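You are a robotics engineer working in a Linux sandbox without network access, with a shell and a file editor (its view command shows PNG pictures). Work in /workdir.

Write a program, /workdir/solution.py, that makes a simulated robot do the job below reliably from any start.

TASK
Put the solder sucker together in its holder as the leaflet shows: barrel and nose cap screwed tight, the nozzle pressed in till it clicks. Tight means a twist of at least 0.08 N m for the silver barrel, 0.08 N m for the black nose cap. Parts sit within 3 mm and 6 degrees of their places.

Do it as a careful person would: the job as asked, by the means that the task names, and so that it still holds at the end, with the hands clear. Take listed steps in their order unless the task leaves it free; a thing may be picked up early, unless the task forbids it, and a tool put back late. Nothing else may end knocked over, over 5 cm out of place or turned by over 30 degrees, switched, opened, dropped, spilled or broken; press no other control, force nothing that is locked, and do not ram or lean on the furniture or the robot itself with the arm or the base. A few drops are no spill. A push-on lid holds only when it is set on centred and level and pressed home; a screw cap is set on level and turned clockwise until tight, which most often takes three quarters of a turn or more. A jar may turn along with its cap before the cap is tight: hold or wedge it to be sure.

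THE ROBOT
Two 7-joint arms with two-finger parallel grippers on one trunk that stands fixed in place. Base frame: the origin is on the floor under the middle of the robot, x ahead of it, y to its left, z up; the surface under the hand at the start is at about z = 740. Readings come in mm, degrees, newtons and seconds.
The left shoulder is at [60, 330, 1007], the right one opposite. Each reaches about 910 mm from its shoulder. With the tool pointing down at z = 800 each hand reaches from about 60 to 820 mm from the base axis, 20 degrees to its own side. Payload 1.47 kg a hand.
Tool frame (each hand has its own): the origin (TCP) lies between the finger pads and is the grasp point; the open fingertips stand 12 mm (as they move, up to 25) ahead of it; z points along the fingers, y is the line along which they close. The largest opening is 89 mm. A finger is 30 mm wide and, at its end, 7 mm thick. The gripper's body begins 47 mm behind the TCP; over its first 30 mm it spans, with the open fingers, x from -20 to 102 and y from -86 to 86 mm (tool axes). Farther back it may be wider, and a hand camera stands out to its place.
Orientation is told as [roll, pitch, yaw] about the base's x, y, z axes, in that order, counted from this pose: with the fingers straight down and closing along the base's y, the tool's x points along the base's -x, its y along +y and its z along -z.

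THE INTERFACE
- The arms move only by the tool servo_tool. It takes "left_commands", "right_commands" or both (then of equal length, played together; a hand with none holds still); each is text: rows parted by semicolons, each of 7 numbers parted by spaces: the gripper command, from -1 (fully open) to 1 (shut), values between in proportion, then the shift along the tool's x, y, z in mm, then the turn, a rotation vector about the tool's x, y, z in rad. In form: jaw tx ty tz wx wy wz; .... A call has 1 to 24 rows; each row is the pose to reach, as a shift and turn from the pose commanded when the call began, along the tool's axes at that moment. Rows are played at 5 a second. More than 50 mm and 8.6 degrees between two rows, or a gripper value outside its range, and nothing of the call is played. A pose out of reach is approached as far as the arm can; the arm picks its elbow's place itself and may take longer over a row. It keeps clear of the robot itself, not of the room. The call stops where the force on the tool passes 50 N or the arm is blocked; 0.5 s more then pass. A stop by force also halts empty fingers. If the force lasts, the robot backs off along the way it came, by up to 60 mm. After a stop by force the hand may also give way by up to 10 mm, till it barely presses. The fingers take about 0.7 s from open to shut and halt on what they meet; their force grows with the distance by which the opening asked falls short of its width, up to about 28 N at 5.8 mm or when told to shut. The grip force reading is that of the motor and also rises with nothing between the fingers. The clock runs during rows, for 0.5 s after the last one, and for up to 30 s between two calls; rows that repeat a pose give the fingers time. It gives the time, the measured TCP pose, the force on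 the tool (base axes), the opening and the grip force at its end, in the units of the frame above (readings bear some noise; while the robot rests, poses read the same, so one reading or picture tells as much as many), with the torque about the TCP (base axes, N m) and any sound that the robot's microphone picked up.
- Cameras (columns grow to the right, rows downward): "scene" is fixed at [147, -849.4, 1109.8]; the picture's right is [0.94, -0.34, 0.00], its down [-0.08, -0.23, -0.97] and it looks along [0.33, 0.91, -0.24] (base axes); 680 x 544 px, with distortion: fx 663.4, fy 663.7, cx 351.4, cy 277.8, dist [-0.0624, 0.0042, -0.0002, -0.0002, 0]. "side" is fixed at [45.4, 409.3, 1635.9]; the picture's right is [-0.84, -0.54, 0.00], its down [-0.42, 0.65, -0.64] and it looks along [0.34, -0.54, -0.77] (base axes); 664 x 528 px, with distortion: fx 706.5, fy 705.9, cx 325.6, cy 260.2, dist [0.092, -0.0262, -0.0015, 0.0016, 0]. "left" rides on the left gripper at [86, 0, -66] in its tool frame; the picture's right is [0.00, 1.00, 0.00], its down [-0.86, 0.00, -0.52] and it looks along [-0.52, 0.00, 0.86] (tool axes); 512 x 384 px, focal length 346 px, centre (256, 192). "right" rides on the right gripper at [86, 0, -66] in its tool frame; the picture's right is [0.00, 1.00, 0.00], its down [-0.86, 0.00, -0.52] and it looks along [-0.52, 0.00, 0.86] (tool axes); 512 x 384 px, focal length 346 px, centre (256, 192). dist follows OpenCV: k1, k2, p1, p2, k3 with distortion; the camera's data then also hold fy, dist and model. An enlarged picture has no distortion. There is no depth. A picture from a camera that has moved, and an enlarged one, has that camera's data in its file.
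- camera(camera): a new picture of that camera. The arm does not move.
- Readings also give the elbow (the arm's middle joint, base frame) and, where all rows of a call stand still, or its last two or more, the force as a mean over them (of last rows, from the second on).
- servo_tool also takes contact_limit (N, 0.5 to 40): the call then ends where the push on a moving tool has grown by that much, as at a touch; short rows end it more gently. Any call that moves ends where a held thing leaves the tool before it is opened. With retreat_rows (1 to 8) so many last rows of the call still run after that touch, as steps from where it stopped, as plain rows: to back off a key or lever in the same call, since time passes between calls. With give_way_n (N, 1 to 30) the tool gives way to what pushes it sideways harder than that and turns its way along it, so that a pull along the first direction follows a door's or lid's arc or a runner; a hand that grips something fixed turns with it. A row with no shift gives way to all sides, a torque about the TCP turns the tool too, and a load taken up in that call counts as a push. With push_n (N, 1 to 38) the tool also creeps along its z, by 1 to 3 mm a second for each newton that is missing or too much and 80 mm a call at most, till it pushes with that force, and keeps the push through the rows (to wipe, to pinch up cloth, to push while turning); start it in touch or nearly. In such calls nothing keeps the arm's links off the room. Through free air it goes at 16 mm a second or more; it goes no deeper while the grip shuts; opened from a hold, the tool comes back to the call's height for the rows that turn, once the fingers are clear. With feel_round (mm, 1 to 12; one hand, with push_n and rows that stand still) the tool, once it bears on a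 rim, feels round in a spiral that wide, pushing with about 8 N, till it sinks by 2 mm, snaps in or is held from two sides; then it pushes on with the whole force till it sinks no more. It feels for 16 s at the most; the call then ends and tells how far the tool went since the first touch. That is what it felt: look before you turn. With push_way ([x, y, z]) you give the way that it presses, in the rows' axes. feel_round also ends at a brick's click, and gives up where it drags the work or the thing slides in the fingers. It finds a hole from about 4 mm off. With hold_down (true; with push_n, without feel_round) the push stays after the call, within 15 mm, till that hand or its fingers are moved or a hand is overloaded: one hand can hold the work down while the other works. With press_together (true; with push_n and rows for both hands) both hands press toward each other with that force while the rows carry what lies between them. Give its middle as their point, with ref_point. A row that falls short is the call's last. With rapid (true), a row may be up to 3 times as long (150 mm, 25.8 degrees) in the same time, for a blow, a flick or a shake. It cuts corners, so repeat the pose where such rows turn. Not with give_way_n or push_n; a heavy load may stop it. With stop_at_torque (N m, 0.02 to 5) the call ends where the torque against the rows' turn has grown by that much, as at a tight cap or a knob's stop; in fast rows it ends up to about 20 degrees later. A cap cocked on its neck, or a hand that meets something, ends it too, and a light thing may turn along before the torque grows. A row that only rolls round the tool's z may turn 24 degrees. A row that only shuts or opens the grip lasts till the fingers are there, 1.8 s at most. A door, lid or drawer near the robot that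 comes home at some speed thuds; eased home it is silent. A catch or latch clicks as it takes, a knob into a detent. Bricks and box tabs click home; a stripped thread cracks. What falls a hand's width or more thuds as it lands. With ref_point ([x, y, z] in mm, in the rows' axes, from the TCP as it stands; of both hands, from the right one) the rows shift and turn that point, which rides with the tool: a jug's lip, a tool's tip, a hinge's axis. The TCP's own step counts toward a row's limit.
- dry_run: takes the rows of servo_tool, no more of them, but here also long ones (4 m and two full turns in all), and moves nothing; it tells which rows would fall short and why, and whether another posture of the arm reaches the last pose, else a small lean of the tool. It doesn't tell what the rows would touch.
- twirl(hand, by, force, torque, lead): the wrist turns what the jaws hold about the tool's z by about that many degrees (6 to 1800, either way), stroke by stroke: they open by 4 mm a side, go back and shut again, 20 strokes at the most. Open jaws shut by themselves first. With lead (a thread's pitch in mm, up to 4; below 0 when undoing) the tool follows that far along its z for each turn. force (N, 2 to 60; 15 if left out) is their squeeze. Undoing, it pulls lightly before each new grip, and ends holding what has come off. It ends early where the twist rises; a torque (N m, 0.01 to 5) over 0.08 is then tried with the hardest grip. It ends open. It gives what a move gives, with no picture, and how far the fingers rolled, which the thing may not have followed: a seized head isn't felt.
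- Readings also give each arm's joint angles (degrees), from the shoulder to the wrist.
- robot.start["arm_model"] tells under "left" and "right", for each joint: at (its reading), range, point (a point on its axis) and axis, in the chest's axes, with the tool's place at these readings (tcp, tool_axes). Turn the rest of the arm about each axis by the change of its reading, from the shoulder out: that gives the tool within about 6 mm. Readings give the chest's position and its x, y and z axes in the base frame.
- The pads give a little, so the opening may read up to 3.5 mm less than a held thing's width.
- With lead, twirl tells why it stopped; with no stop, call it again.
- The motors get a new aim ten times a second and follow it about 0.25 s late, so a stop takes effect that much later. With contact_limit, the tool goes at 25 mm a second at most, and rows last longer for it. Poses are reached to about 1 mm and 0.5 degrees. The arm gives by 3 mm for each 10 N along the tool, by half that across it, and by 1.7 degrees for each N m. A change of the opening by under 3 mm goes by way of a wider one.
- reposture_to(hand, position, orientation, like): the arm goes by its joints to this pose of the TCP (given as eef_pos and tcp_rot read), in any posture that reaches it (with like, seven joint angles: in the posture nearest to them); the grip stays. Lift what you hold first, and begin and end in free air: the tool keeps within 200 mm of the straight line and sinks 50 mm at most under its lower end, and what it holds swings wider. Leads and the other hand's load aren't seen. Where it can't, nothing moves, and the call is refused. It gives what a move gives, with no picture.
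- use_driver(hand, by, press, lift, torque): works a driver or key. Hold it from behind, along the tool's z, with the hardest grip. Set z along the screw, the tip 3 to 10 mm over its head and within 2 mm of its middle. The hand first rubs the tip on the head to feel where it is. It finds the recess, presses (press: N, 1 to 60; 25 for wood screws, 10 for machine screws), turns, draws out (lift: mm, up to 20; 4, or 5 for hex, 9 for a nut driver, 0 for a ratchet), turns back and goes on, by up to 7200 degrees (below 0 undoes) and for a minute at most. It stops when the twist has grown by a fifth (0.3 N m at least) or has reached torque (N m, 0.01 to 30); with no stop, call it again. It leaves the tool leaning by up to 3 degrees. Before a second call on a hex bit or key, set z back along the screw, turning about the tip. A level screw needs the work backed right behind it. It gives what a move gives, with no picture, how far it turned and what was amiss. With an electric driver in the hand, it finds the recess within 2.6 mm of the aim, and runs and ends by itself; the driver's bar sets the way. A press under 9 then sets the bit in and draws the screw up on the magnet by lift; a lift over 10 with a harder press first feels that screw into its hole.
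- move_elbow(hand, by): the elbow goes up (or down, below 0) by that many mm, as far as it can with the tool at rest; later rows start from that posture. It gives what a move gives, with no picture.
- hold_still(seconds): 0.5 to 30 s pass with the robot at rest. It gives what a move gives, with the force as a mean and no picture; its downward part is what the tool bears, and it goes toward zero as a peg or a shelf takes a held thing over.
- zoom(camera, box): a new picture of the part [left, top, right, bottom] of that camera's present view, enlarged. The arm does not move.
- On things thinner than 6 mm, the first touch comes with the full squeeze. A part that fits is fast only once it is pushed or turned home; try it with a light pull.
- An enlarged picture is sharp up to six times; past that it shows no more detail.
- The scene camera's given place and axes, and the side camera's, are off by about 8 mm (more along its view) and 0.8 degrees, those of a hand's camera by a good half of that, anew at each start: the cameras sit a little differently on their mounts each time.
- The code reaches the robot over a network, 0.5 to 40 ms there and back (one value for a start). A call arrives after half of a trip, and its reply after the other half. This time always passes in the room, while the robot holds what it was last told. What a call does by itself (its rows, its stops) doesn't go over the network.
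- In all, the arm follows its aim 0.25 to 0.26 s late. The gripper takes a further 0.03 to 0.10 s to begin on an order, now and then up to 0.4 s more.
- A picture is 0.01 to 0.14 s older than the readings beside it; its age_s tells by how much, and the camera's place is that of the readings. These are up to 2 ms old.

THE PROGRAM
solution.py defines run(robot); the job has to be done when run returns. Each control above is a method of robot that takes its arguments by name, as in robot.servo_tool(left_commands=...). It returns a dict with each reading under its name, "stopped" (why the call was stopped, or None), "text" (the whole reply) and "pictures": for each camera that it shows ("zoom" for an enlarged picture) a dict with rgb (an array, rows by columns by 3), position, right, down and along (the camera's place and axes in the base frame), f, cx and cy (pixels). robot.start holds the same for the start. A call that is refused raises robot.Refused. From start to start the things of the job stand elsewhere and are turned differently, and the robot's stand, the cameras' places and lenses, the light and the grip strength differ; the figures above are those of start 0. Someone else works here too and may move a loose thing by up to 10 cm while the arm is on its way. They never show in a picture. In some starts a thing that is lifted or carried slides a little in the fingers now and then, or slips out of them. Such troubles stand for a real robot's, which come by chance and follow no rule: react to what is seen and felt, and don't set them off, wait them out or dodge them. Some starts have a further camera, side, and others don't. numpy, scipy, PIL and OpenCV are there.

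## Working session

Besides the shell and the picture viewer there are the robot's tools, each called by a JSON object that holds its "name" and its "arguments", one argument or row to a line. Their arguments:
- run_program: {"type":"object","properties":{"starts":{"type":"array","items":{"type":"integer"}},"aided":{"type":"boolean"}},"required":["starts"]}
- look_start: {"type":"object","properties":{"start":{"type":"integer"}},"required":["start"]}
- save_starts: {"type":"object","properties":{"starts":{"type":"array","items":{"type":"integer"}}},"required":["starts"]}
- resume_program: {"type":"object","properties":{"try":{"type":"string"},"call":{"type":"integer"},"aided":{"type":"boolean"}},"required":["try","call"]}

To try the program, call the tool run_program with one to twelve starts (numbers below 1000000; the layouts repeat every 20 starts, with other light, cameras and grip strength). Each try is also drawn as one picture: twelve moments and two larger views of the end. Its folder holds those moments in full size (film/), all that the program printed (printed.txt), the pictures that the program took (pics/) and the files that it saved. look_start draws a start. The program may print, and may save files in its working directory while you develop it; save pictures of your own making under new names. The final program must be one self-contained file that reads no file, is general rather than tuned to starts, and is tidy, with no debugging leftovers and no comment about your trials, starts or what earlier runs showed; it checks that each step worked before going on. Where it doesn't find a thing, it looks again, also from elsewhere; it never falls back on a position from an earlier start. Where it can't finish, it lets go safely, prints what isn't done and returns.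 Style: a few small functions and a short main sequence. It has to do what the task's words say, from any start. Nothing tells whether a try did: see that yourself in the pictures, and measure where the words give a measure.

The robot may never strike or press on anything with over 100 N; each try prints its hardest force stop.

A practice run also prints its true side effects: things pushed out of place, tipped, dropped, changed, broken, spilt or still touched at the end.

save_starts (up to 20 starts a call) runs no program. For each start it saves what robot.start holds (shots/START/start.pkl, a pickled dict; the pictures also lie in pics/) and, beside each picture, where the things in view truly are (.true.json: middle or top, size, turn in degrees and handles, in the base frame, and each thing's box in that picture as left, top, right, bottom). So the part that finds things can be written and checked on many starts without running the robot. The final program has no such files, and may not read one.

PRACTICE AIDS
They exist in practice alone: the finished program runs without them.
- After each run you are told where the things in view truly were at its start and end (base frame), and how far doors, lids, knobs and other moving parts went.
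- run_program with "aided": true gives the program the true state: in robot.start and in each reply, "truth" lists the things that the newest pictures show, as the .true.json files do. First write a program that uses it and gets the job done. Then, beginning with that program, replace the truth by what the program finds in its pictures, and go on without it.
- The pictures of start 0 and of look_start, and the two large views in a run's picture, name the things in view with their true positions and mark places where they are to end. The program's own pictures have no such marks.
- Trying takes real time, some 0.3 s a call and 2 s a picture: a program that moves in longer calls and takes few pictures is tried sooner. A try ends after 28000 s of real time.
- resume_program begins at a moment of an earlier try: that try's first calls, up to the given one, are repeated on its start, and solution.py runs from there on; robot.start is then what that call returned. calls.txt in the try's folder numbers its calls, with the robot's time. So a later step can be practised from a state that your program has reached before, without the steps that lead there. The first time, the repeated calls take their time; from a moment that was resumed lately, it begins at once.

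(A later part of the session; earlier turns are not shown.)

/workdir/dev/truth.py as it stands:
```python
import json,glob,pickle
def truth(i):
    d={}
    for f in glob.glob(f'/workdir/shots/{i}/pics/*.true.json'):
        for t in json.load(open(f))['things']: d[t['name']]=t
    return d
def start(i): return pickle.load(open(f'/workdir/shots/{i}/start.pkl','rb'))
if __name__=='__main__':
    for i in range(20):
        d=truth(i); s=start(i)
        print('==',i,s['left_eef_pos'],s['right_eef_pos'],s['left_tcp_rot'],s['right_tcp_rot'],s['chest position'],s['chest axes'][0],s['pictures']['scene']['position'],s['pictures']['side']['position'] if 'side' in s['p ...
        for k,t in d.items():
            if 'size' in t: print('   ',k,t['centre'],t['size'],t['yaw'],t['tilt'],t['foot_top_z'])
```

View /workdir/dev/v.png

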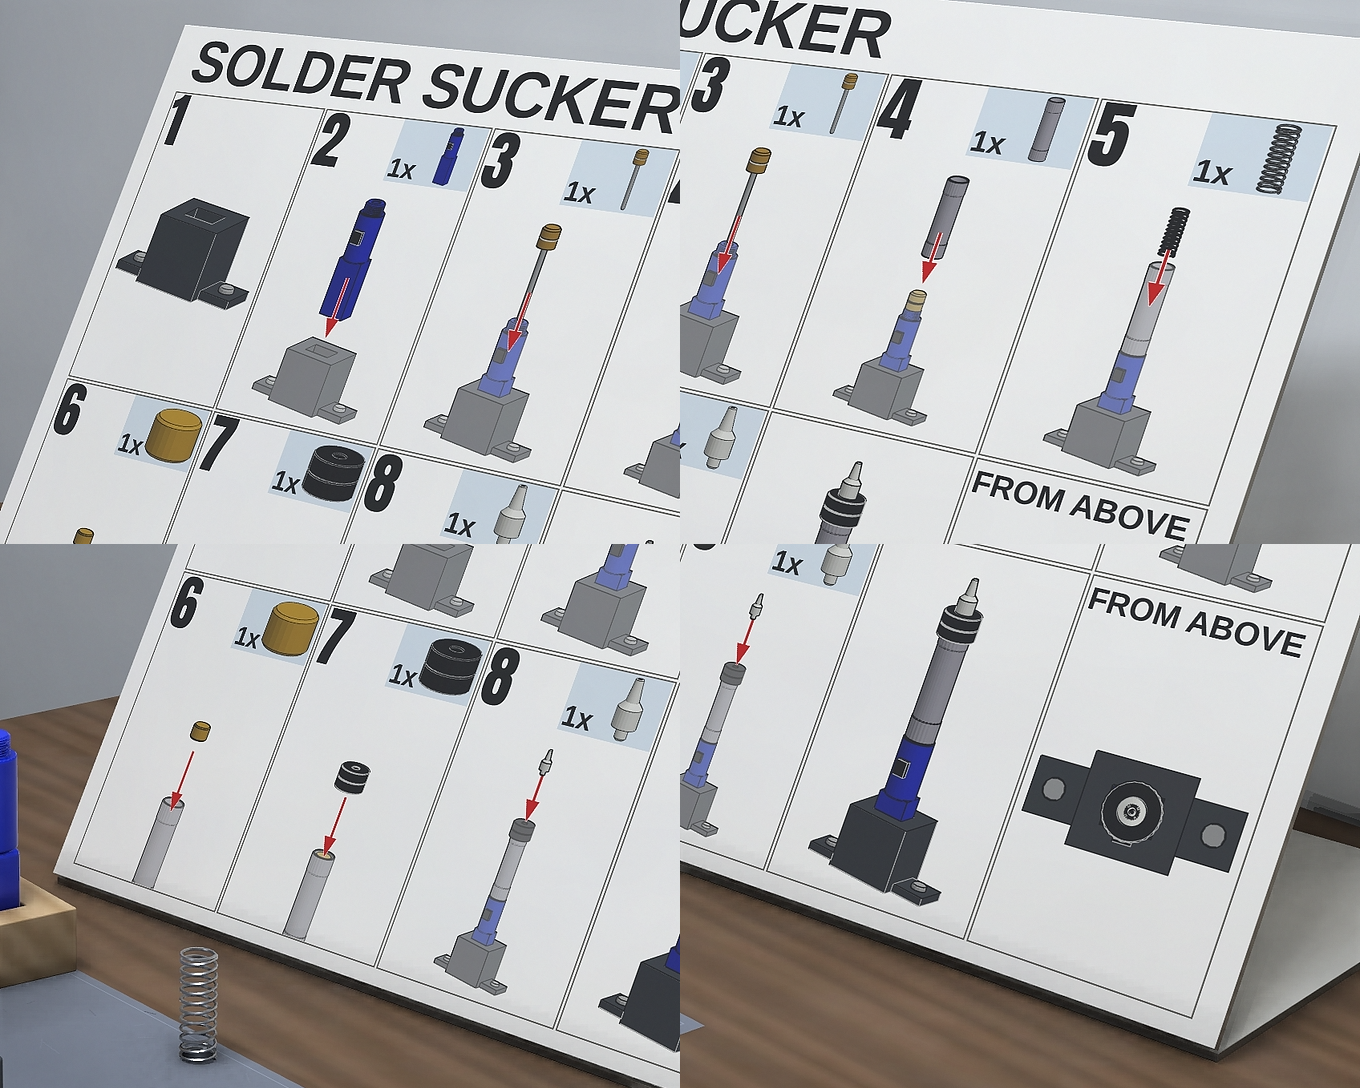

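View /workdir/dev/v2.png

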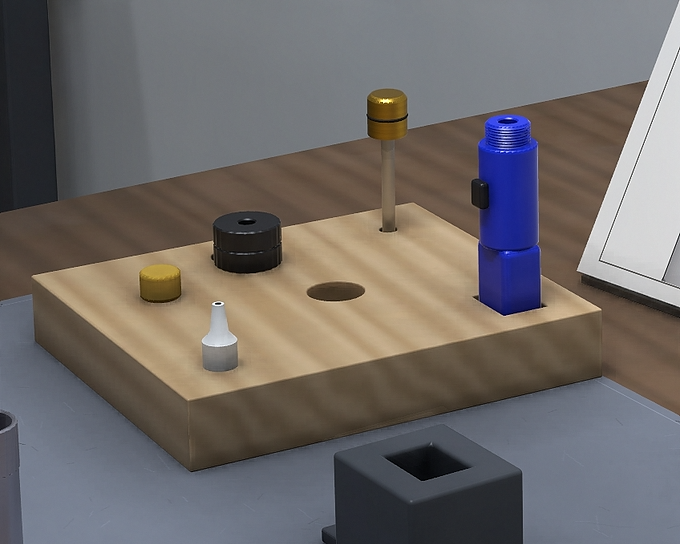

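```bash
cd /workdir; cat > dev/chk.py <<'E'
import sys; sys.path.insert(0,'dev')
from truth import *
import numpy as np, cv2
np.set_printoptions(precision=4,suppress=True,linewidth=200)
for i in range(20):
    s=start(i)
    for h in ('left','right'):
        p=s['pictures'][h]
        print(i,h,p['position']-s[h+'_eef_pos'],p['right'],p['along'],p['f'],p['cx'],p['cy'],'dist' in p,p['rgb'].shape,s[h+'_joint angles'][6]) if i<8 else None
ims=[]
for i in (5,9,12,18,19,11):
    s=start(i); ims.append(np.hstack([s['pictures']['right']['rgb'],s['pictures']['left']['rgb']]))
m=np.hstack([np.vstack(ims[:3]),np.vstack(ims[3:])])
cv2.imwrite('dev/v.jpg',cv2.resize(m,None,fx=.75,fy=.75,interpolation=cv2.INTER_AREA)[...,::-1])
E
python3 dev/chk.py
```

```text
0 left [-85.9   0.   66. ] [-0.0018  1.      0.    ] [ 0.5164  0.0009 -0.8563] 345.8 256.0 192.0 False (384, 512, 3) -144.9
0 right [-87.1  -0.7  67.4] [-0.0018  1.     -0.0003] [ 0.5167  0.0006 -0.8563] 345.8 256.0 192.0 False (384, 512, 3) -139.8
1 left [-87.   -0.1  66.1] [-0.0004  1.      0.0022] [ 0.5192  0.0021 -0.8546] 345.8 256.0 192.0 False (384, 512, 3) -146.2
1 right [-85.9   0.3  67.8] [-0.0008  1.      0.002 ] [ 0.5178  0.0021 -0.8555] 345.8 256.0 192.0 False (384, 512, 3) -150.7
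2 left [-86.7   0.5  66. ] [-0.0006  1.     -0.    ] [ 0.517   0.0003 -0.8559] 345.8 256.0 192.0 False (384, 512, 3) -154.5
2 right [-85.7  -0.4  67.7] [-0.0005  1.     -0.0003] [ 0.5169  0.     -0.8561] 345.8 256.0 192.0 False (384, 512, 3) -157.6
3 left [-84.3  -0.3  63.2] [0.     1.     0.0005] [ 0.5168  0.0004 -0.8561] 345.8 256.0 192.0 False (384, 512, 3) -150.6
3 right [-87.6  -0.3  67.7] [ 0.0002  1.     -0.0001] [ 0.5173 -0.0002 -0.8558] 345.8 256.0 192.0 False (384, 512, 3) -151.6
4 left [-86.7  -0.7  66. ] [-0.0005  1.     -0.0001] [ 0.5171  0.0002 -0.856 ] 345.8 256.0 192.0 False (384, 512, 3) -156.5
4 right [-86.6   0.9  67.4] [-0.0005  1.     -0.0005] [ 0.5171 -0.0002 -0.8559] 345.8 256.0 192.0 False (384, 512, 3) -141.4
5 left [-86.2  -0.6  66.3] [-0.0009  1.     -0.0005] [ 0.5176  0.     -0.8556] 345.8 256.0 192.0 False (384, 512, 3) -152.2
5 right [-87.2   0.2  67.8] [-0.0012  1.     -0.0008] [ 0.5179 -0.0001 -0.8554] 345.8 256.0 192.0 False (384, 512, 3) -138.3
6 left [-86.1  -0.4  66. ] [-0.001   1.     -0.0013] [ 0.5189 -0.0006 -0.8548] 345.8 256.0 192.0 False (384, 512, 3) -151.2
6 right [-87.2   0.3  67.1] [-0.0009  1.     -0.0013] [ 0.5186 -0.0007 -0.855 ] 345.8 256.0 192.0 False (384, 512, 3) -139.2
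7 left [-86.7   0.   66.1] [-0.0004  1.      0.0005] [ 0.5169  0.0007 -0.8561] 345.8 256.0 192.0 False (384, 512, 3) -138.8
7 right [-86.1   0.5  67.1] [0.0002 1.     0.0002] [ 0.5173  0.     -0.8558] 345.8 256.0 192.0 False (384, 512, 3) -139.0
```

View /workdir/dev/v.jpg

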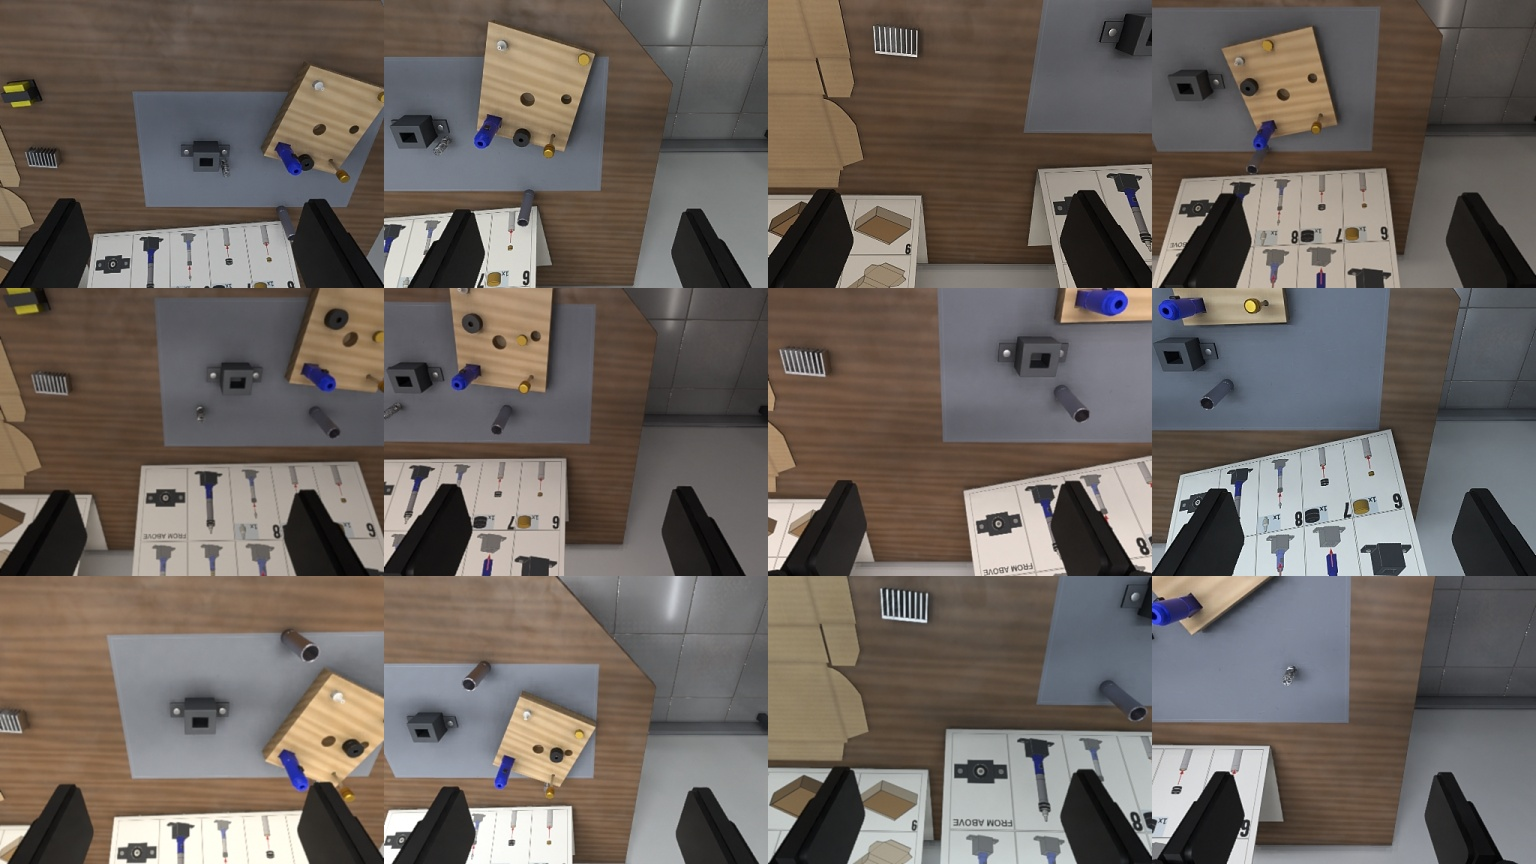

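```bash
cd /workdir; cat > dev/lib.py <<'E'
import numpy as np, cv2, pickle
from scipy.spatial.transform import Rotation as Rot
np.set_printoptions(precision=3,suppress=True,linewidth=200)
R0=np.diag([-1.,1,-1])
def rot(rpy): return Rot.from_euler('xyz',rpy,degrees=True).as_matrix()@R0
def axes(p): return np.array([p['right'],p['down'],p['along']],float)
def proj(p,X):
    c=(np.asarray(X,float)-p['position'])@axes(p).T
    return c[...,:2]/c[...,2:]*p['f']+[p['cx'],p['cy']]
def back(p,uv,z):
    d=np.array([(uv[0]-p['cx'])/p['f'],(uv[1]-p['cy'])/p['f'],1])@axes(p)
    return p['position']+d*(z-p['position'][2])/d[2]
class Bot:
    def __init__(s,robot):
        s.r=robot; s.last=robot.start; s.jaw={'left':-1,'right':-1}; s.log=[]
    def pose(s,h): return np.array(s.last[h+'_eef_pos'],float), rot(s.last[h+'_tcp_rot'])
    def rows(s,h,rows,**kw):
        txt='; '.join(' '.join(f'{v:.4f}' for v in r) for r in rows)
        s.last=s.r.servo_tool(**{h+'_commands':txt},**kw); return s.last
    def move(s,h,p=None,R=None,jaw=None,step=40,ang=8,hold=1,**kw):
        if jaw is not None: s.jaw[h]=jaw
        while True:
            p0,Rc=s.pose(h)
            p=p0 if p is None else p; R=Rc if R is None else R
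            d=Rc.T@(np.asarray(p)-p0); w=Rot.from_matrix(Rc.T@R).as_rotvec()
            n=max(1,int(np.ceil(max(np.linalg.norm(d)/step,np.degrees(np.linalg.norm(w))/ang))))
            m=min(n,24-hold)
            rows=[[s.jaw[h],*(d*k/n),*(w*k/n)] for k in range(1,m+1)]
            r=s.rows(h,rows+[rows[-1]]*hold,**kw)
            if m==n or r['stopped']: return r
    def zoom(s,cam,X,half,tag='',ref=None):
        p=s.campose(cam) if ref is None else ref
        u,v=proj(p,X); hw=half*p['f']/np.linalg.norm(X-p['position'])
        hw=max(hw,33)
        W,H=(512,384) if cam in('left','right') else (680,544)
        u=np.clip(u,hw*W/H,W-hw*W/H); v=np.clip(v,hw,H-hw)
        r=s.r.zoom(camera=cam,box=[int(u-hw*W/H),int(v-hw),int(u+hw*W/H),int(v+hw)])
        q=dict(r['pictures']['zoom']); q['tag']=tag; q['cam']=cam
        for h in ('left','right'): q[h+'_pose']=s.pose(h); q[h+'_gap']=s.last[h+'_finger_gap']
        s.log.append(q); return q
    def pic(s,cam,tag=''):
        r=s.r.camera(camera=cam); q=dict(r['pictures'][cam]); q['tag']=tag; q['cam']=cam
        for h in ('left','right'): q[h+'_pose']=s.pose(h); q[h+'_gap']=s.last[h+'_finger_gap']
        s.log.append(q); return q
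    def campose(s,h):
        p,R=s.pose(h); a=np.radians(31.1)
        return dict(position=p+R@[86,0,-66],right=R@[0,1,0],down=R@[-np.cos(a),0,-np.sin(a)],along=R@[-np.sin(a),0,np.cos(a)],f=345.8,cx=256,cy=192)
    def save(s): pickle.dump(s.log,open('log.pkl','wb'))
E
cat > solution.py <<'E'
import sys; sys.path.insert(0,'/workdir/dev')
from lib import *
import time
def run(robot):
    b=Bot(robot)
    H=np.array([475,-55,780.])
    t=time.time()
    r=b.move('left',[380,330,1100]); print(r['text'], list(r.keys()), list(r['pictures'].keys()), time.time()-t)
    def show(h,tp,tR,q):
        p,R=b.pose(h)
        print('err',p-tp,np.degrees(Rot.from_matrix(R@tR.T).as_rotvec()),'cam',R.T@(q['position']-p),(axes(q)@R)[[0,2]].ravel()*100,q['f'],q['rgb'].shape,b.last[h+'_joint angles'],b.last['stopped'])
    for h,poses in (('right',[(0,0,0,130),(0,0,0,90),(0,0,-45,90),(0,0,-90,90),(0,0,-135,90),(0,0,-170,90),(0,0,-90,130),(0,25,-90,90),(0,25,0,90),(25,0,0,90),(0,0,0,91),(0,0,0,91.3)]),):
        for ro,pi,ya,d in poses:
            R=Rot.from_euler('z',ya,degrees=True).as_matrix()@rot([ro,pi,0])
            p=H-R@[0,0,d]
            t=time.time(); b.move(h,p,R); t1=time.time()
            q=b.zoom(h,H,45,'holder'); show(h,p,R,q); 
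        print(t1-t,time.time()-t1)
    q=b.pic('right'); show(h,p,R,q)
    r=robot.hold_still(seconds=2); b.last=r
    q=b.pic('right'); show(h,p,R,q)
    b.save()
E
python3 - <<'E'
import sys; sys.path.insert(0,'/workdir/dev')
from lib import *; from truth import *
s=start(9)
import cv2
im=s['pictures']['right']['rgb']
print(back(s['pictures']['right'],(238/.75,(382-288)/.75),780))
E
```

```text
[434.921  -3.095 780.   ]
```

```bash
cd /workdir; sed -i 's/H=np.array(\[475,-55,780.\])/H=np.array([435,-3,780.])/' solution.py
```

```text
(no output)
```

{"name": "run_program", "arguments": {
  "starts": [9]
}}

```text
start 9: the program ran to its end; ended at 27 s after 28 calls; force stops 0; side effects: none; picture: runs/003_start9/film.png
truly, at the start (base frame, mm): blue sucker handle middle [418.0, 108.0, 789.0], turned -97.0 degrees; brass piston middle [429.0, 198.0, 783.0], turned -97.0 degrees; steel spring middle [496.0, -53.0, 760.0], turned -1.0 degrees; yellow filter middle [371.0, 191.0, 771.0], turned 166.0 degrees; silver barrel middle [501.0, 145.0, 777.0], turned 6.0 degrees; black nose cap middle [348.0, 123.0, 774.0], turned 110.0 degrees; white nozzle middle [306.0, 119.0, 774.0], turned -97.0 degrees; sucker parts block middle [369.0, 160.0, 753.0], turned -97.0 degrees; yellow taped transformer middle [325.0, -290.0, 754.0], turned -84.0 degrees; silver heat sink middle [445.0, -290.0, 750.0], turned -95.0 degrees; leaflet middle [709.0, 45.0, 873.0], turned -89.0 degrees
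truly, at the end (base frame, mm): blue sucker handle middle [418.0, 108.0, 789.0], turned -97.0 degrees; brass piston middle [429.0, 198.0, 783.0], turned -97.0 degrees; steel spring middle [496.0, -53.0, 760.0], turned -1.0 degrees; yellow filter middle [371.0, 191.0, 771.0], turned 166.0 degrees; silver barrel middle [501.0, 145.0, 777.0], turned 6.0 degrees; black nose cap middle [348.0, 123.0, 774.0], turned 110.0 degrees; white nozzle middle [306.0, 119.0, 774.0], turned -97.0 degrees; sucker parts block middle [369.0, 160.0, 753.0], turned -97.0 degrees; leaflet middle [709.0, 45.0, 873.0], turned -89.0 degrees; silver heat sink middle [445.0, -290.0, 750.0], turned -95.0 degrees; yellow taped transformer middle [325.0, -290.0, 754.0], turned -84.0 degrees; brown flat box left side middle [401.0, -376.0, 741.0], turned to 0.0 degrees (shut 90.0, open 0.0); brown flat box left back ear middle [492.0, -376.0, 741.0], turned to 0.0 degrees (shut 90.0, open 0.0); brown flat box left front ear middle [307.0, -376.0, 741.0], turned to -0.0 degrees (shut 90.0, open 0.0); brown flat box left lid wing middle [582.0, -386.0, 741.0], turned to 0.0 degrees (shut 90.0, open 0.0)
truly, parts that move: brown flat box left side turns from 90 (shut) to 0 (open) degrees: 0 at the start, 0 to 0 on the way, 0 at the end; brown flat box left back ear turns from 90 (shut) to 0 (open) degrees: 0 at the start, 0 to 0 on the way, 0 at the end; brown flat box left front ear turns from 90 (shut) to 0 (open) degrees: -0 at the start, -0 to -0 on the way, -0 at the end; brown flat box left lid wing turns from 90 (shut) to 0 (open) degrees: 0 at the start, 0 to 0 on the way, 0 at the end
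138.3] None
err [0.1 0.2 0.5] [0. 0. 0.] cam [ 85.7   0.7 -67.5] [ -0.12 100.     0.19 -51.74  -0.22  85.57] 758.7 (384, 512, 3) [37.3, 12.0, 4.0, 118.9, -1.1, 49.1, -138.0] None
err [-0.1 -0.3 -1. ] [0.  0.  0.1] cam [ 86.265   0.999 -67.8  ] [ -0.118  99.999   0.21  -51.852  -0.239  85.5  ] 754.4 (384, 512, 3) [40.5, 12.0, 0.6, 119.1, -0.2, 48.9, -93.9] None
err [ 0.2 -0.1  0.4] [ 0.   0.1 -0.2] cam [ 86.504   0.88  -67.702] [ -0.151 100.001   0.025 -51.831  -0.1    85.52 ] 758.7 (384, 512, 3) [43.7, 12.0, -2.8, 118.9, 0.9, 49.2, -49.4] None
err [ 0.1  0.1 -0.8] [0.141 0.142 0.2  ] cam [ 87.185   0.139 -67.501] [  0.004 100.     -0.219 -51.852   0.195  85.51 ] 754.4 (384, 512, 3) [47.0, 12.2, -6.3, 119.0, 2.0, 49.0, -5.6] None
err [0.2 0.  0.4] [-0.081 -0.116 -0.3  ] cam [ 87.022  -0.245 -67.749] [  0.012 100.002  -0.205 -51.651   0.178  85.62 ] 763.0 (384, 512, 3) [53.9, 12.2, -13.3, 119.0, 3.5, 49.1, 28.9] None
err [0.5 0.3 0. ] [-0.2 -0.2  0. ] cam [ 86.865   0.636 -67.602] [ -0.041 100.      0.059 -51.802  -0.079  85.532] 912.5 (384, 512, 3) [45.8, 8.8, -4.9, 116.0, 0.6, 55.2, -49.3] None
err [ 0.1   -1.264 -0.268] [0.2   0.091 0.342] cam [ 87.411   0.846 -67.398] [ -0.057 100.002   0.009 -51.817  -0.036  85.528] 756.5 (384, 512, 3) [36.5, 3.7, -5.0, 135.8, 41.4, 34.1, -92.3] None
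err [-0.936  1.9   -0.268] [ 0.181 -0.2   -0.184] cam [ 86.146   0.449 -67.709] [ -0.17  100.001   0.061 -51.72   -0.139  85.589] 756.5 (384, 512, 3) [33.1, 33.7, -0.5, 87.0, 13.8, 80.7, -152.0] None
err [ 0.8   -0.664  1.932] [-0.4  0.1  0. ] cam [ 85.907   0.808 -67.105] [ -0.067  99.996   0.095 -51.756  -0.129  85.562] 763.0 (384, 512, 3) [-52.6, 29.3, 83.2, 137.6, -15.7, 27.5, -140.2] None
err [-1.3 -0.2 -0.4] [ 0.4  0.1 -0.1] cam [ 85.418   0.323 -67.65 ] [ -0.014 100.002   0.078 -51.719  -0.078  85.591] 763.0 (384, 512, 3) [-16.8, 23.4, 62.1, 118.3, -25.6, 52.9, -120.6] None
err [0.3 0.2 0.3] [-0.2 -0.2 -0.1] cam [ 85.466   0.614 -67.601] [ -0.034 100.001   0.191 -51.642  -0.18   85.632] 766.3 (384, 512, 3) [-15.9, 23.5, 61.6, 117.7, -26.1, 53.7, -120.1] None
0.31014370918273926 0.46269798278808594
err [0.3 0.2 0.3] [-0.2 -0.2 -0.1] cam [ 85.466   0.614 -67.601] [ -0.034 100.001   0.191 -51.642  -0.18   85.632] 345.8 (384, 512, 3) [-15.9, 23.5, 61.6, 117.7, -26.1, 53.7, -120.1] None
err [0.2 0.2 0.2] [-0.2 -0.1 -0.1] cam [ 85.584   0.515 -67.452] [ -0.014 100.002   0.211 -51.772  -0.191  85.552] 345.8 (384, 512, 3) [-15.9, 23.5, 61.6, 117.7, -26.1, 53.7, -120.1] None
```

```bash
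cd /workdir; head -c 2500 runs/003_start9/printed.txt; cat > dev/mont.py <<'E'
import sys,pickle,numpy as np,cv2
def mont(ims,cols=4,scale=.75,out='/workdir/dev/v.jpg',labels=None):
    H=max(i.shape[0] for i in ims); W=max(i.shape[1] for i in ims)
    o=[]
    for k,i in enumerate(ims):
        t=np.zeros((H,W,3),np.uint8); t[:i.shape[0],:i.shape[1]]=i if i.ndim==3 else i[...,None]
        t=cv2.resize(t,None,fx=scale,fy=scale,interpolation=cv2.INTER_AREA if scale<1 else cv2.INTER_CUBIC)
        cv2.putText(t,str(labels[k] if labels else k),(4,16),0,.5,(255,255,0),1); o.append(t)
    cols=min(cols,len(o))
    while len(o)%cols: o.append(o[0]*0)
    cv2.imwrite(out,np.vstack([np.hstack(o[j:j+cols]) for j in range(0,len(o),cols)])[...,::-1],[cv2.IMWRITE_JPEG_QUALITY,93])
if __name__=='__main__':
    L=pickle.load(open(sys.argv[1]+'/log.pkl','rb'))
    idx=eval(sys.argv[2]) if len(sys.argv)>2 else range(len(L))
    mont([L[i]['rgb'] for i in idx],int(sys.argv[3]) if len(sys.argv)>3 else 4,float(sys.argv[4]) if len(sys.argv)>4 else .6,labels=[f"{i} {L[i].get('tag','')}" for i in idx])
E
python3 dev/mont.py runs/003_start9 "range(12)" 4 .7
```

```text
t: 1.2
left_eef_pos: [380.4, 329.6, 1098.7]
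left_tcp_rot: [-0.1, 0.0, 0.0]
left_contact_force: [0.7, 0.9, -0.4]
left_wrist_torque: [-0.01, -0.01, -0.01]
left_finger_gap: 89.0
left_grasp_force: 0.0
left_joint angles: [43.2, -36.6, -29.4, 122.6, -16.9, 90.2, -161.2]
left_elbow: [-22.2, 444.3, 1271.4]
right_eef_pos: [385.3, -70.8, 1079.3]
right_tcp_rot: [0.0, 0.0, 0.0]
right_contact_force: [0.7, 0.1, -0.2]
right_wrist_torque: [0.04, 0.02, 0.02]
right_finger_gap: 88.6
right_grasp_force: 0.0
right_joint angles: [36.9, -12.2, 1.5, 111.4, 0.3, 80.8, -141.7]
right_elbow: [49.7, -337.3, 1305.1]
left joints allow a turn about the tool's z of: [80.0, -360.0]
chest position: [0.0, -0.1, 1007.0]
chest axes: [[1.0, 0.0, 0.0], [0.0, 1.0, 0.0], [0.0, 0.0, 1.0]] ['stopped', 'text', 't', 'left_eef_pos', 'left_tcp_rot', 'left_contact_force', 'left_wrist_torque', 'left_finger_gap', 'left_grasp_force', 'left_joint angles', 'left_elbow', 'right_eef_pos', 'right_tcp_rot', 'right_contact_force', 'right_wrist_torque', 'right_finger_gap', 'right_grasp_force', 'right_joint angles', 'right_elbow', "left joints allow a turn about the tool's z of", 'chest position', 'chest axes', 'pictures'] [] 0.5116176605224609
err [-0.1  0.2  0.7] [-0.1  0.   0. ] cam [ 85.8     0.282 -67.801] [ -0.11  100.      0.105 -51.64   -0.151  85.64 ] 915.7 (384, 512, 3) [37.5, 8.7, 3.8, 116.0, -0.7, 55.4, -138.3] None
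err [0.1 0.2 0.5] [0. 0. 0.] cam [ 85.7   0.7 -67.5] [ -0.12 100.     0.19 -51.74  -0.22  85.57] 758.7 (384, 512, 3) [37.3, 12.0, 4.0, 118.9, -1.1, 49.1, -138.0] None
err [-0.1 -0.3 -1. ] [0.  0.  0.1] cam [ 86.265   0.999 -67.8  ] [ -0.118  99.999   0.21  -51.852  -0.239  85.5  ] 754.4 (384, 512, 3) [40.5, 12.0, 0.6, 119.1, -0.2, 48.9, -93.9] None
err [ 0.2 -0.1  0.4] [ 0.   0.1 -0.2] cam [ 86.504   0.88  -67.702] [ -0.151 100.001   0.025 -51.831  -0.1    85.52 ] 758.7 (384, 512, 3) [43.7, 12.0, -2.8, 118.9, 0.9, 49.2, -49.4] None
err [ 0.1  0.1 -0.8] [0.141 0.142 0.2  ] cam [ 87.185   0.139 -67.501] [  0.004 100.     -0.219 -51.852   0.195  85.51 ] 754.4 (384, 512, 3) [47.0, 12.2, -6.3, 119.0, 2.0, 49.0, -5.6] None
err [0.2 0.  0.4] [-0.081 -0.116 -0.3  ] cam [ 87.022  -0.245 -67.749] [  0.012 100.002  -0.205 -51.651   0.178  85.62 ] 763.0 (384, 512, 3) [53.9, 12.2, -13.3, 119.0, 3.5, 49.1, 28.9] None
err [0.5 0.3 0. ] [-0.2 -0.2  0. ] cam [ 86.865   0.636 -67.602] [ -0.041 100.      0.059 -51.802  -0.079  85.532] 912.5 (384, 512, 3) [45.8, 8.8, -4.9, 116.0, 0.6, 55.2, -49.3] None
err [ 0.1 
```

View /workdir/dev/v.jpg

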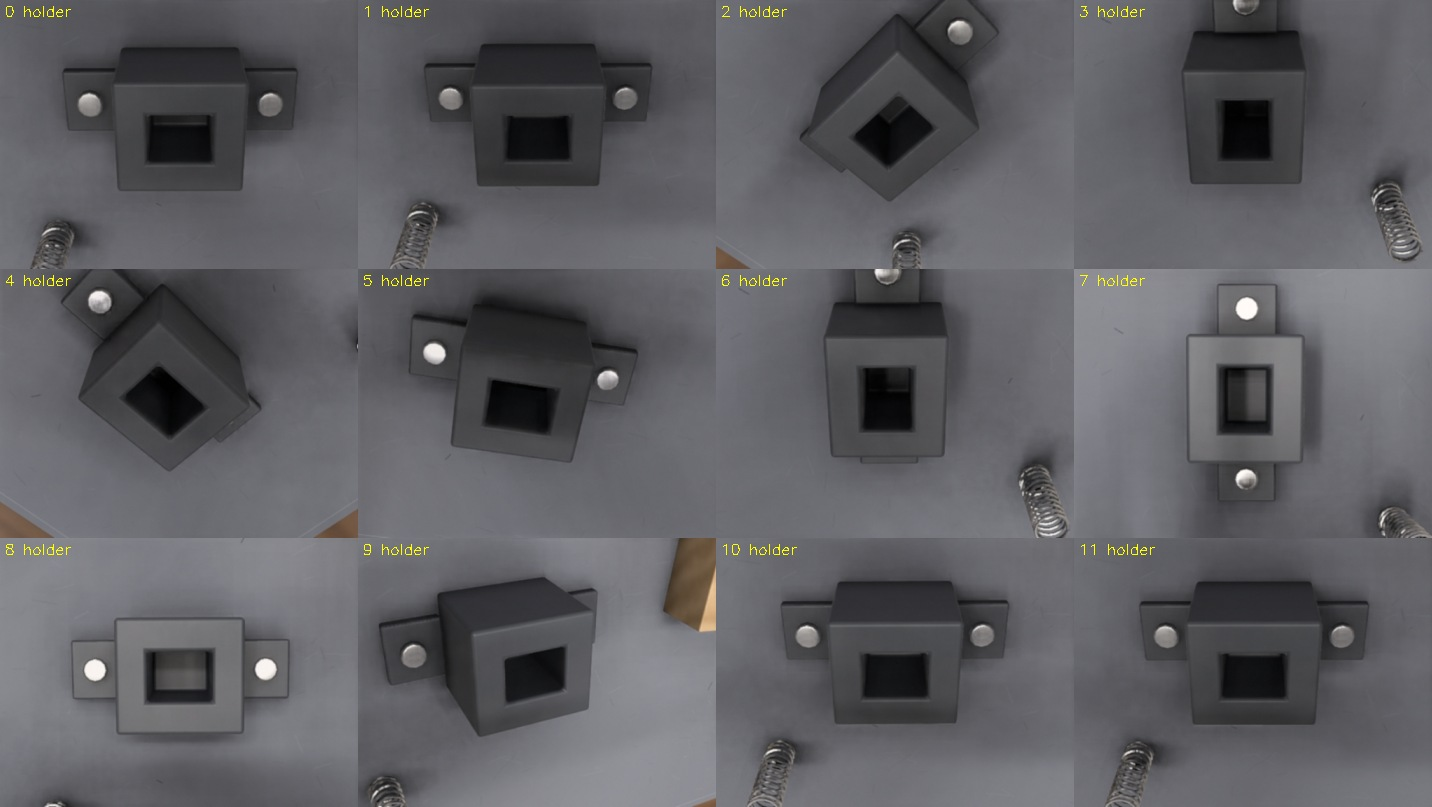

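```bash
cd /workdir; cat > dev/ba1.py <<'E'
import sys; sys.path.insert(0,'/workdir/dev')
from lib import *; from mont import mont
from scipy.optimize import least_squares
from scipy.ndimage import map_coordinates
L=pickle.load(open('runs/003_start9/log.pkl','rb'))[:12]
def edges(g,P,N,reach,sign=0):
    s=np.arange(-reach,reach+.01,.25)
    Q=P[:,None]+N[:,None]*s[None,:,None]
    v=map_coordinates(g,[Q[...,1]-.5,Q[...,0]-.5],order=1,mode='nearest')
    d=(v[:,4:]-v[:,:-4]); d=np.abs(d) if not sign else d*sign
    k=np.clip(d.argmax(1),2,d.shape[1]-3); i=np.arange(len(P))
    a,b,c=d[i,k-2],d[i,k],d[i,k+2]
    o=s[k+2]+np.clip(.5*(a-c)/(a-2*b+c-1e-9),-1,1)*.5
    return P+N*o[:,None],b
obs=[]
for q in L:
    g=cv2.GaussianBlur(q['rgb'].astype(np.float32).mean(2),(0,0),1)
    # hole: dark blob nearest centre
    top=np.median(g[150:280,190:330]); 
    m=(g<0.5*np.percentile(g[120:300,170:350],70)).astype(np.uint8)
    m=cv2.morphologyEx(m,cv2.MORPH_OPEN,np.ones((3,3)))
    cs,_=cv2.findContours(m,cv2.RETR_LIST,cv2.CHAIN_APPROX_NONE)
    cs=[cv2.convexHull(c) for c in cs]
    cs=[c for c in cs if 2500<cv2.contourArea(c)<12000]
    c=min(cs,key=lambda c:np.linalg.norm(c[:,0].mean(0)-[256,215]))
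    for e in range(3,30):
        a=cv2.approxPolyDP(c,e,True)[:,0]
        if len(a)==4: break
    a=a+.5
    for it in range(3):
        lines=[]
        for i in range(4):
            A,B=a[i],a[(i+1)%4]; t=(B-A)/np.linalg.norm(B-A); n=np.array([t[1],-t[0]])
            if n@(A-a.mean(0))<0:n=-n
            P=A+(B-A)*np.linspace(.12,.88,40)[:,None]
            E,w=edges(g,P,np.tile(n,(40,1)),6 if it==0 else 3,1)
            vx,vy,x0,y0=cv2.fitLine(E.astype(np.float32),cv2.DIST_HUBER,0.3,.001,.001).ravel()
            lines.append(np.array([vy,-vx,vx*y0-vy*x0]))
        a=np.array([np.cross(lines[i-1],lines[i]) for i in range(4)]); a=a[:,:2]/a[:,2:]
    W=np.array([back(q,u,780)[:2] for u in a]); W-=W.mean(0)
    a=a[np.argsort(np.arctan2(W[:,1],W[:,0]))]
    # screws
    m=(g>1.3*np.median(g)).astype(np.uint8)
    m=cv2.morphologyEx(m,cv2.MORPH_OPEN,np.ones((9,9)))
    n,lab,st,ce=cv2.connectedComponentsWithStats(m)
    obs.append(a)
    for u in a: cv2.circle(q['rgb'],tuple(u.astype(int)),2,(255,0,0))
mont([q['rgb'][100:320,150:370] for q in L],6,1)
def model(x):
    c,s=np.cos(x[3]),np.sin(x[3])
    P=np.array([[-1,-1],[1,-1],[1,1],[-1,1]])*x[4:6]
    return np.c_[P@np.array([[c,s],[-s,c]])+x[:2],np.full(4,x[2])]
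a=np.radians(31.12); Cn=np.array([[0,1,0],[-np.cos(a),0,-np.sin(a)],[-np.sin(a),0,np.cos(a)]])
for mode in 'AB':
  for usef in (0,1):
    def res(x):
        out=[]
        for q,o in zip(L,obs):
            if mode=='A': p,A=q['position'],axes(q)
            else:
                t,R=q['right_pose']; p=t+R@[86,0,-66]; A=Cn@R.T
            p=p+x[6:9]@A; A=Rot.from_rotvec(x[9:12]).as_matrix()@A
            c=(model(x)-p)@A.T
            out.append((c[:,:2]/c[:,2:]*q['f']*(1+x[12]*usef)+[q['cx'],q['cy']]-o)*c[:,2:]/q['f'])
        return np.array(out)
    s=least_squares(lambda x:np.r_[res(x).ravel(),x[12]*1e-3],[435,-3,780,0,9,11,0,0,0,0,0,0,0],x_scale='jac')
    print(mode,usef,s.x,np.degrees(s.x[9:12]),'rms',np.sqrt((res(s.x)**2).mean()))
    print(res(s.x).mean(1).T)
E
python3 dev/ba1.py
```

```text
A 0 [435.305  -0.909 780.693   0.157   6.049   7.92   -6.725  12.516  55.483  -0.125  -0.082   0.142   0.   ] [-7.181 -4.708  8.118] rms 0.49956504006570657
[[ 0.373 -0.225  0.123 -0.124  0.397 -0.226 -0.426  0.212 -0.456  0.415 -0.053 -0.009]
 [-0.079 -0.172  0.109 -0.199 -0.006  0.013 -0.079  0.173  0.177  0.387  0.103 -0.429]]
A 1 [435.435  -0.33  781.579   0.058   8.445  10.625  -1.299 -11.5   118.754   0.152  -0.062   0.054  -0.635] [ 8.71  -3.574  3.116] rms 0.34963550910925145
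[[ 0.026 -0.101  0.057 -0.088  0.072 -0.082 -0.066  0.047  0.03   0.13   0.043 -0.068]
 [-0.064 -0.041  0.095 -0.088  0.006 -0.032  0.072  0.014  0.098  0.171 -0.098 -0.133]]
B 0 [434.571  -0.974 779.34    0.177   6.231   8.15   -7.21   12.802  51.249  -0.123  -0.087   0.161   0.   ] [-7.035 -4.96   9.197] rms 0.4996058370065195
[[ 0.42  -0.12   0.053 -0.2    0.411 -0.209 -0.476  0.273 -0.429  0.312 -0.117  0.083]
 [-0.104 -0.189  0.144  0.02  -0.047 -0.064 -0.044  0.03   0.214  0.135  0.285 -0.379]]
B 1 [434.684  -0.422 780.151   0.09    8.483  10.69   -2.096 -11.055 115.072   0.137  -0.074   0.083  -0.618] [ 7.839 -4.237  4.734] rms 0.3447841094692342
[[ 0.049 -0.062  0.034 -0.11   0.087 -0.087 -0.094  0.073  0.029  0.087  0.02  -0.027]
 [-0.066 -0.06   0.136 -0.001 -0.017 -0.065  0.084 -0.03   0.107  0.07  -0.026 -0.131]]
```

View /workdir/dev/v.jpg

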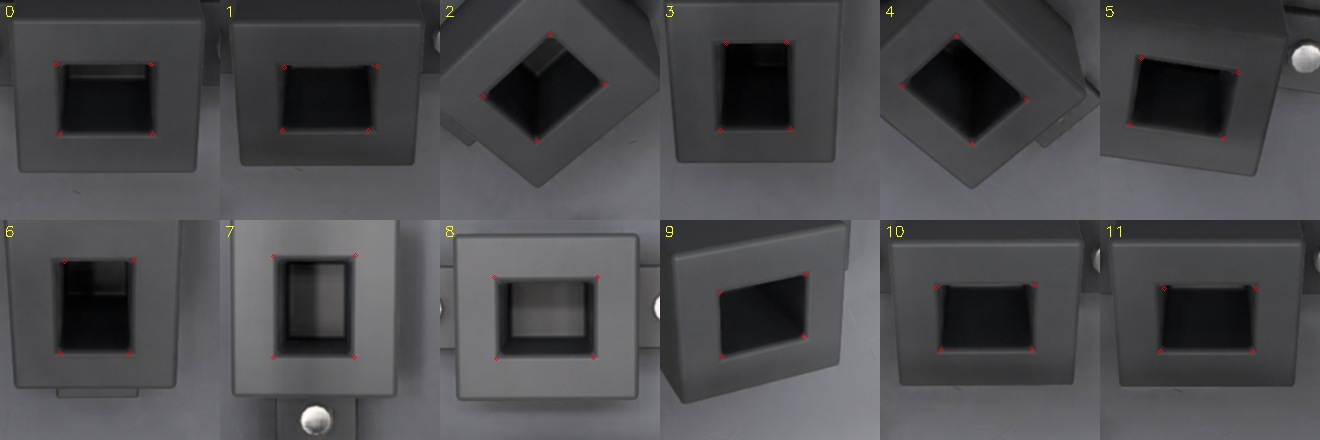

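```bash
cd /workdir; cat > solution.py <<'E'
import sys; sys.path.insert(0,'/workdir/dev')
from lib import *
def run(robot):
    b=Bot(robot)
    T={t['name'].split()[-1]:np.array(t['centre']) for t in robot.start['truth']}
    N=T['nozzle']+[0,0,14]; C=T['cap']+[0,0,8]
    def view(h,X,ro,pi,ya,d,off=(0,0,0)):
        R=Rot.from_euler('z',ya,degrees=True).as_matrix()@rot([ro,pi,0])
        r=b.move(h,X-R@[0,0,d]+off,R,hold=2)
        if r['stopped']: print(r['stopped'])
    b.move('right',[380,-330,1100])
    for ro,pi,ya,d,off in [(0,0,0,160,(0,0,0)),(0,0,0,100,(0,0,0)),(0,0,0,100,(0,40,0)),(0,0,0,100,(-40,0,0)),(0,0,45,100,(0,0,0)),(0,0,90,100,(0,0,0)),(0,0,135,100,(0,0,0)),(0,0,180,100,(0,0,0)),(0,25,180,100,(0,0,0)),(0,0,90,160,(0,0,0)),(0,25,90,100,(0,0,0)),(0,25,0,100,(0,0,0)),(20,0,0,100,(0,0,0)),(-20,0,0,100,(0,0,0)),(0,0,-45,100,(0,0,0)),(0,0,0,100,(0,0,0))]:
        view('left',N,ro,pi,ya,d,off)
        b.zoom('left',N,10,'N'); b.zoom('left',C,16,'C'); b.zoom('left',T['filter']+[0,0,5],12,'F')
    b.pic('left')
    for n,hs in (('handle',50),('piston',45),('barrel',45),('spring',25),('filter',10),('cap',12),('nozzle',15)):
        b.zoom('scene',T[n],hs,n,ref=robot.start['pictures']['scene'])
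    b.save()
E
```

```text
(no output)
```

{"name": "run_program", "arguments": {
  "starts": [4],
  "aided": true
}}

```text
start 4: the program ran to its end; ended at 35 s after 73 calls; force stops 0; side effects: none; picture: runs/004_start4/film.png
truly, at the start (base frame, mm): blue sucker handle middle [554.0, 74.0, 789.0], turned -90.0 degrees; brass piston middle [556.0, 164.0, 783.0], turned -90.0 degrees; steel spring middle [594.0, -12.0, 760.0], turned 144.0 degrees; yellow filter middle [430.0, 119.0, 771.0], turned 56.0 degrees; silver barrel middle [313.0, 8.0, 777.0], turned -176.0 degrees; black nose cap middle [513.0, 161.0, 774.0], turned -77.0 degrees; white nozzle middle [442.0, 72.0, 774.0], turned -90.0 degrees; sucker parts block middle [500.0, 120.0, 753.0], turned -90.0 degrees; yellow taped transformer middle [375.0, -340.0, 754.0], turned -84.0 degrees; silver heat sink middle [495.0, -340.0, 750.0], turned -95.0 degrees; leaflet middle [771.0, 83.0, 873.0], turned -89.0 degrees
truly, at the end (base frame, mm): blue sucker handle middle [554.0, 74.0, 789.0], turned -90.0 degrees; brass piston middle [556.0, 164.0, 783.0], turned -90.0 degrees; steel spring middle [594.0, -12.0, 760.0], turned 144.0 degrees; yellow filter middle [430.0, 119.0, 771.0], turned 56.0 degrees; silver barrel middle [313.0, 8.0, 777.0], turned -176.0 degrees; black nose cap middle [513.0, 161.0, 774.0], turned -77.0 degrees; white nozzle middle [442.0, 72.0, 774.0], turned -90.0 degrees; sucker parts block middle [500.0, 120.0, 753.0], turned -90.0 degrees; leaflet middle [771.0, 83.0, 873.0], turned -89.0 degrees; yellow taped transformer middle [375.0, -340.0, 754.0], turned -84.0 degrees; silver heat sink middle [495.0, -340.0, 750.0], turned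 -95.0 degrees; brown flat box left front ear middle [357.0, -426.0, 741.0], turned to -0.0 degrees (shut 90.0, open 0.0); brown flat box left side middle [451.0, -426.0, 741.0], turned to 0.0 degrees (shut 90.0, open 0.0); brown flat box left back ear middle [542.0, -426.0, 741.0], turned to 0.0 degrees (shut 90.0, open 0.0); brown flat box front wall middle [360.0, -540.0, 741.0], turned to -0.0 degrees (shut 90.0, open 0.0); brown flat box wall top middle [334.0, -540.0, 741.0], turned to -0.0 degrees (shut 90.0, open 0.0)
truly, parts that move: brown flat box left front ear turns from 90 (shut) to 0 (open) degrees: -0 at the start, -0 to -0 on the way, -0 at the end; brown flat box left side turns from 90 (shut) to 0 (open) degrees: 0 at the start, 0 to 0 on the way, 0 at the end; brown flat box left back ear turns from 90 (shut) to 0 (open) degrees: 0 at the start, 0 to 0 on the way, 0 at the end; brown flat box inner wall turns from 90 (shut) to 0 (open) degrees: 0 at the start, 0 to 0 on the way, 0 at the end; brown flat box front wall turns from 90 (shut) to 0 (open) degrees: -0 at the start, -0 to -0 on the way, -0 at the end; brown flat box wall top turns from 90 (shut) to 0 (open) degrees: -0 at the start, -0 to -0 on the way, -0 at the end
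```

```bash
cd /workdir; python3 dev/mont.py runs/004_start4 "[0,1,2,3,4,5,21,22,23,30,31,32,49,50,51,52]" 4 .6
```

```text
(no output)
```

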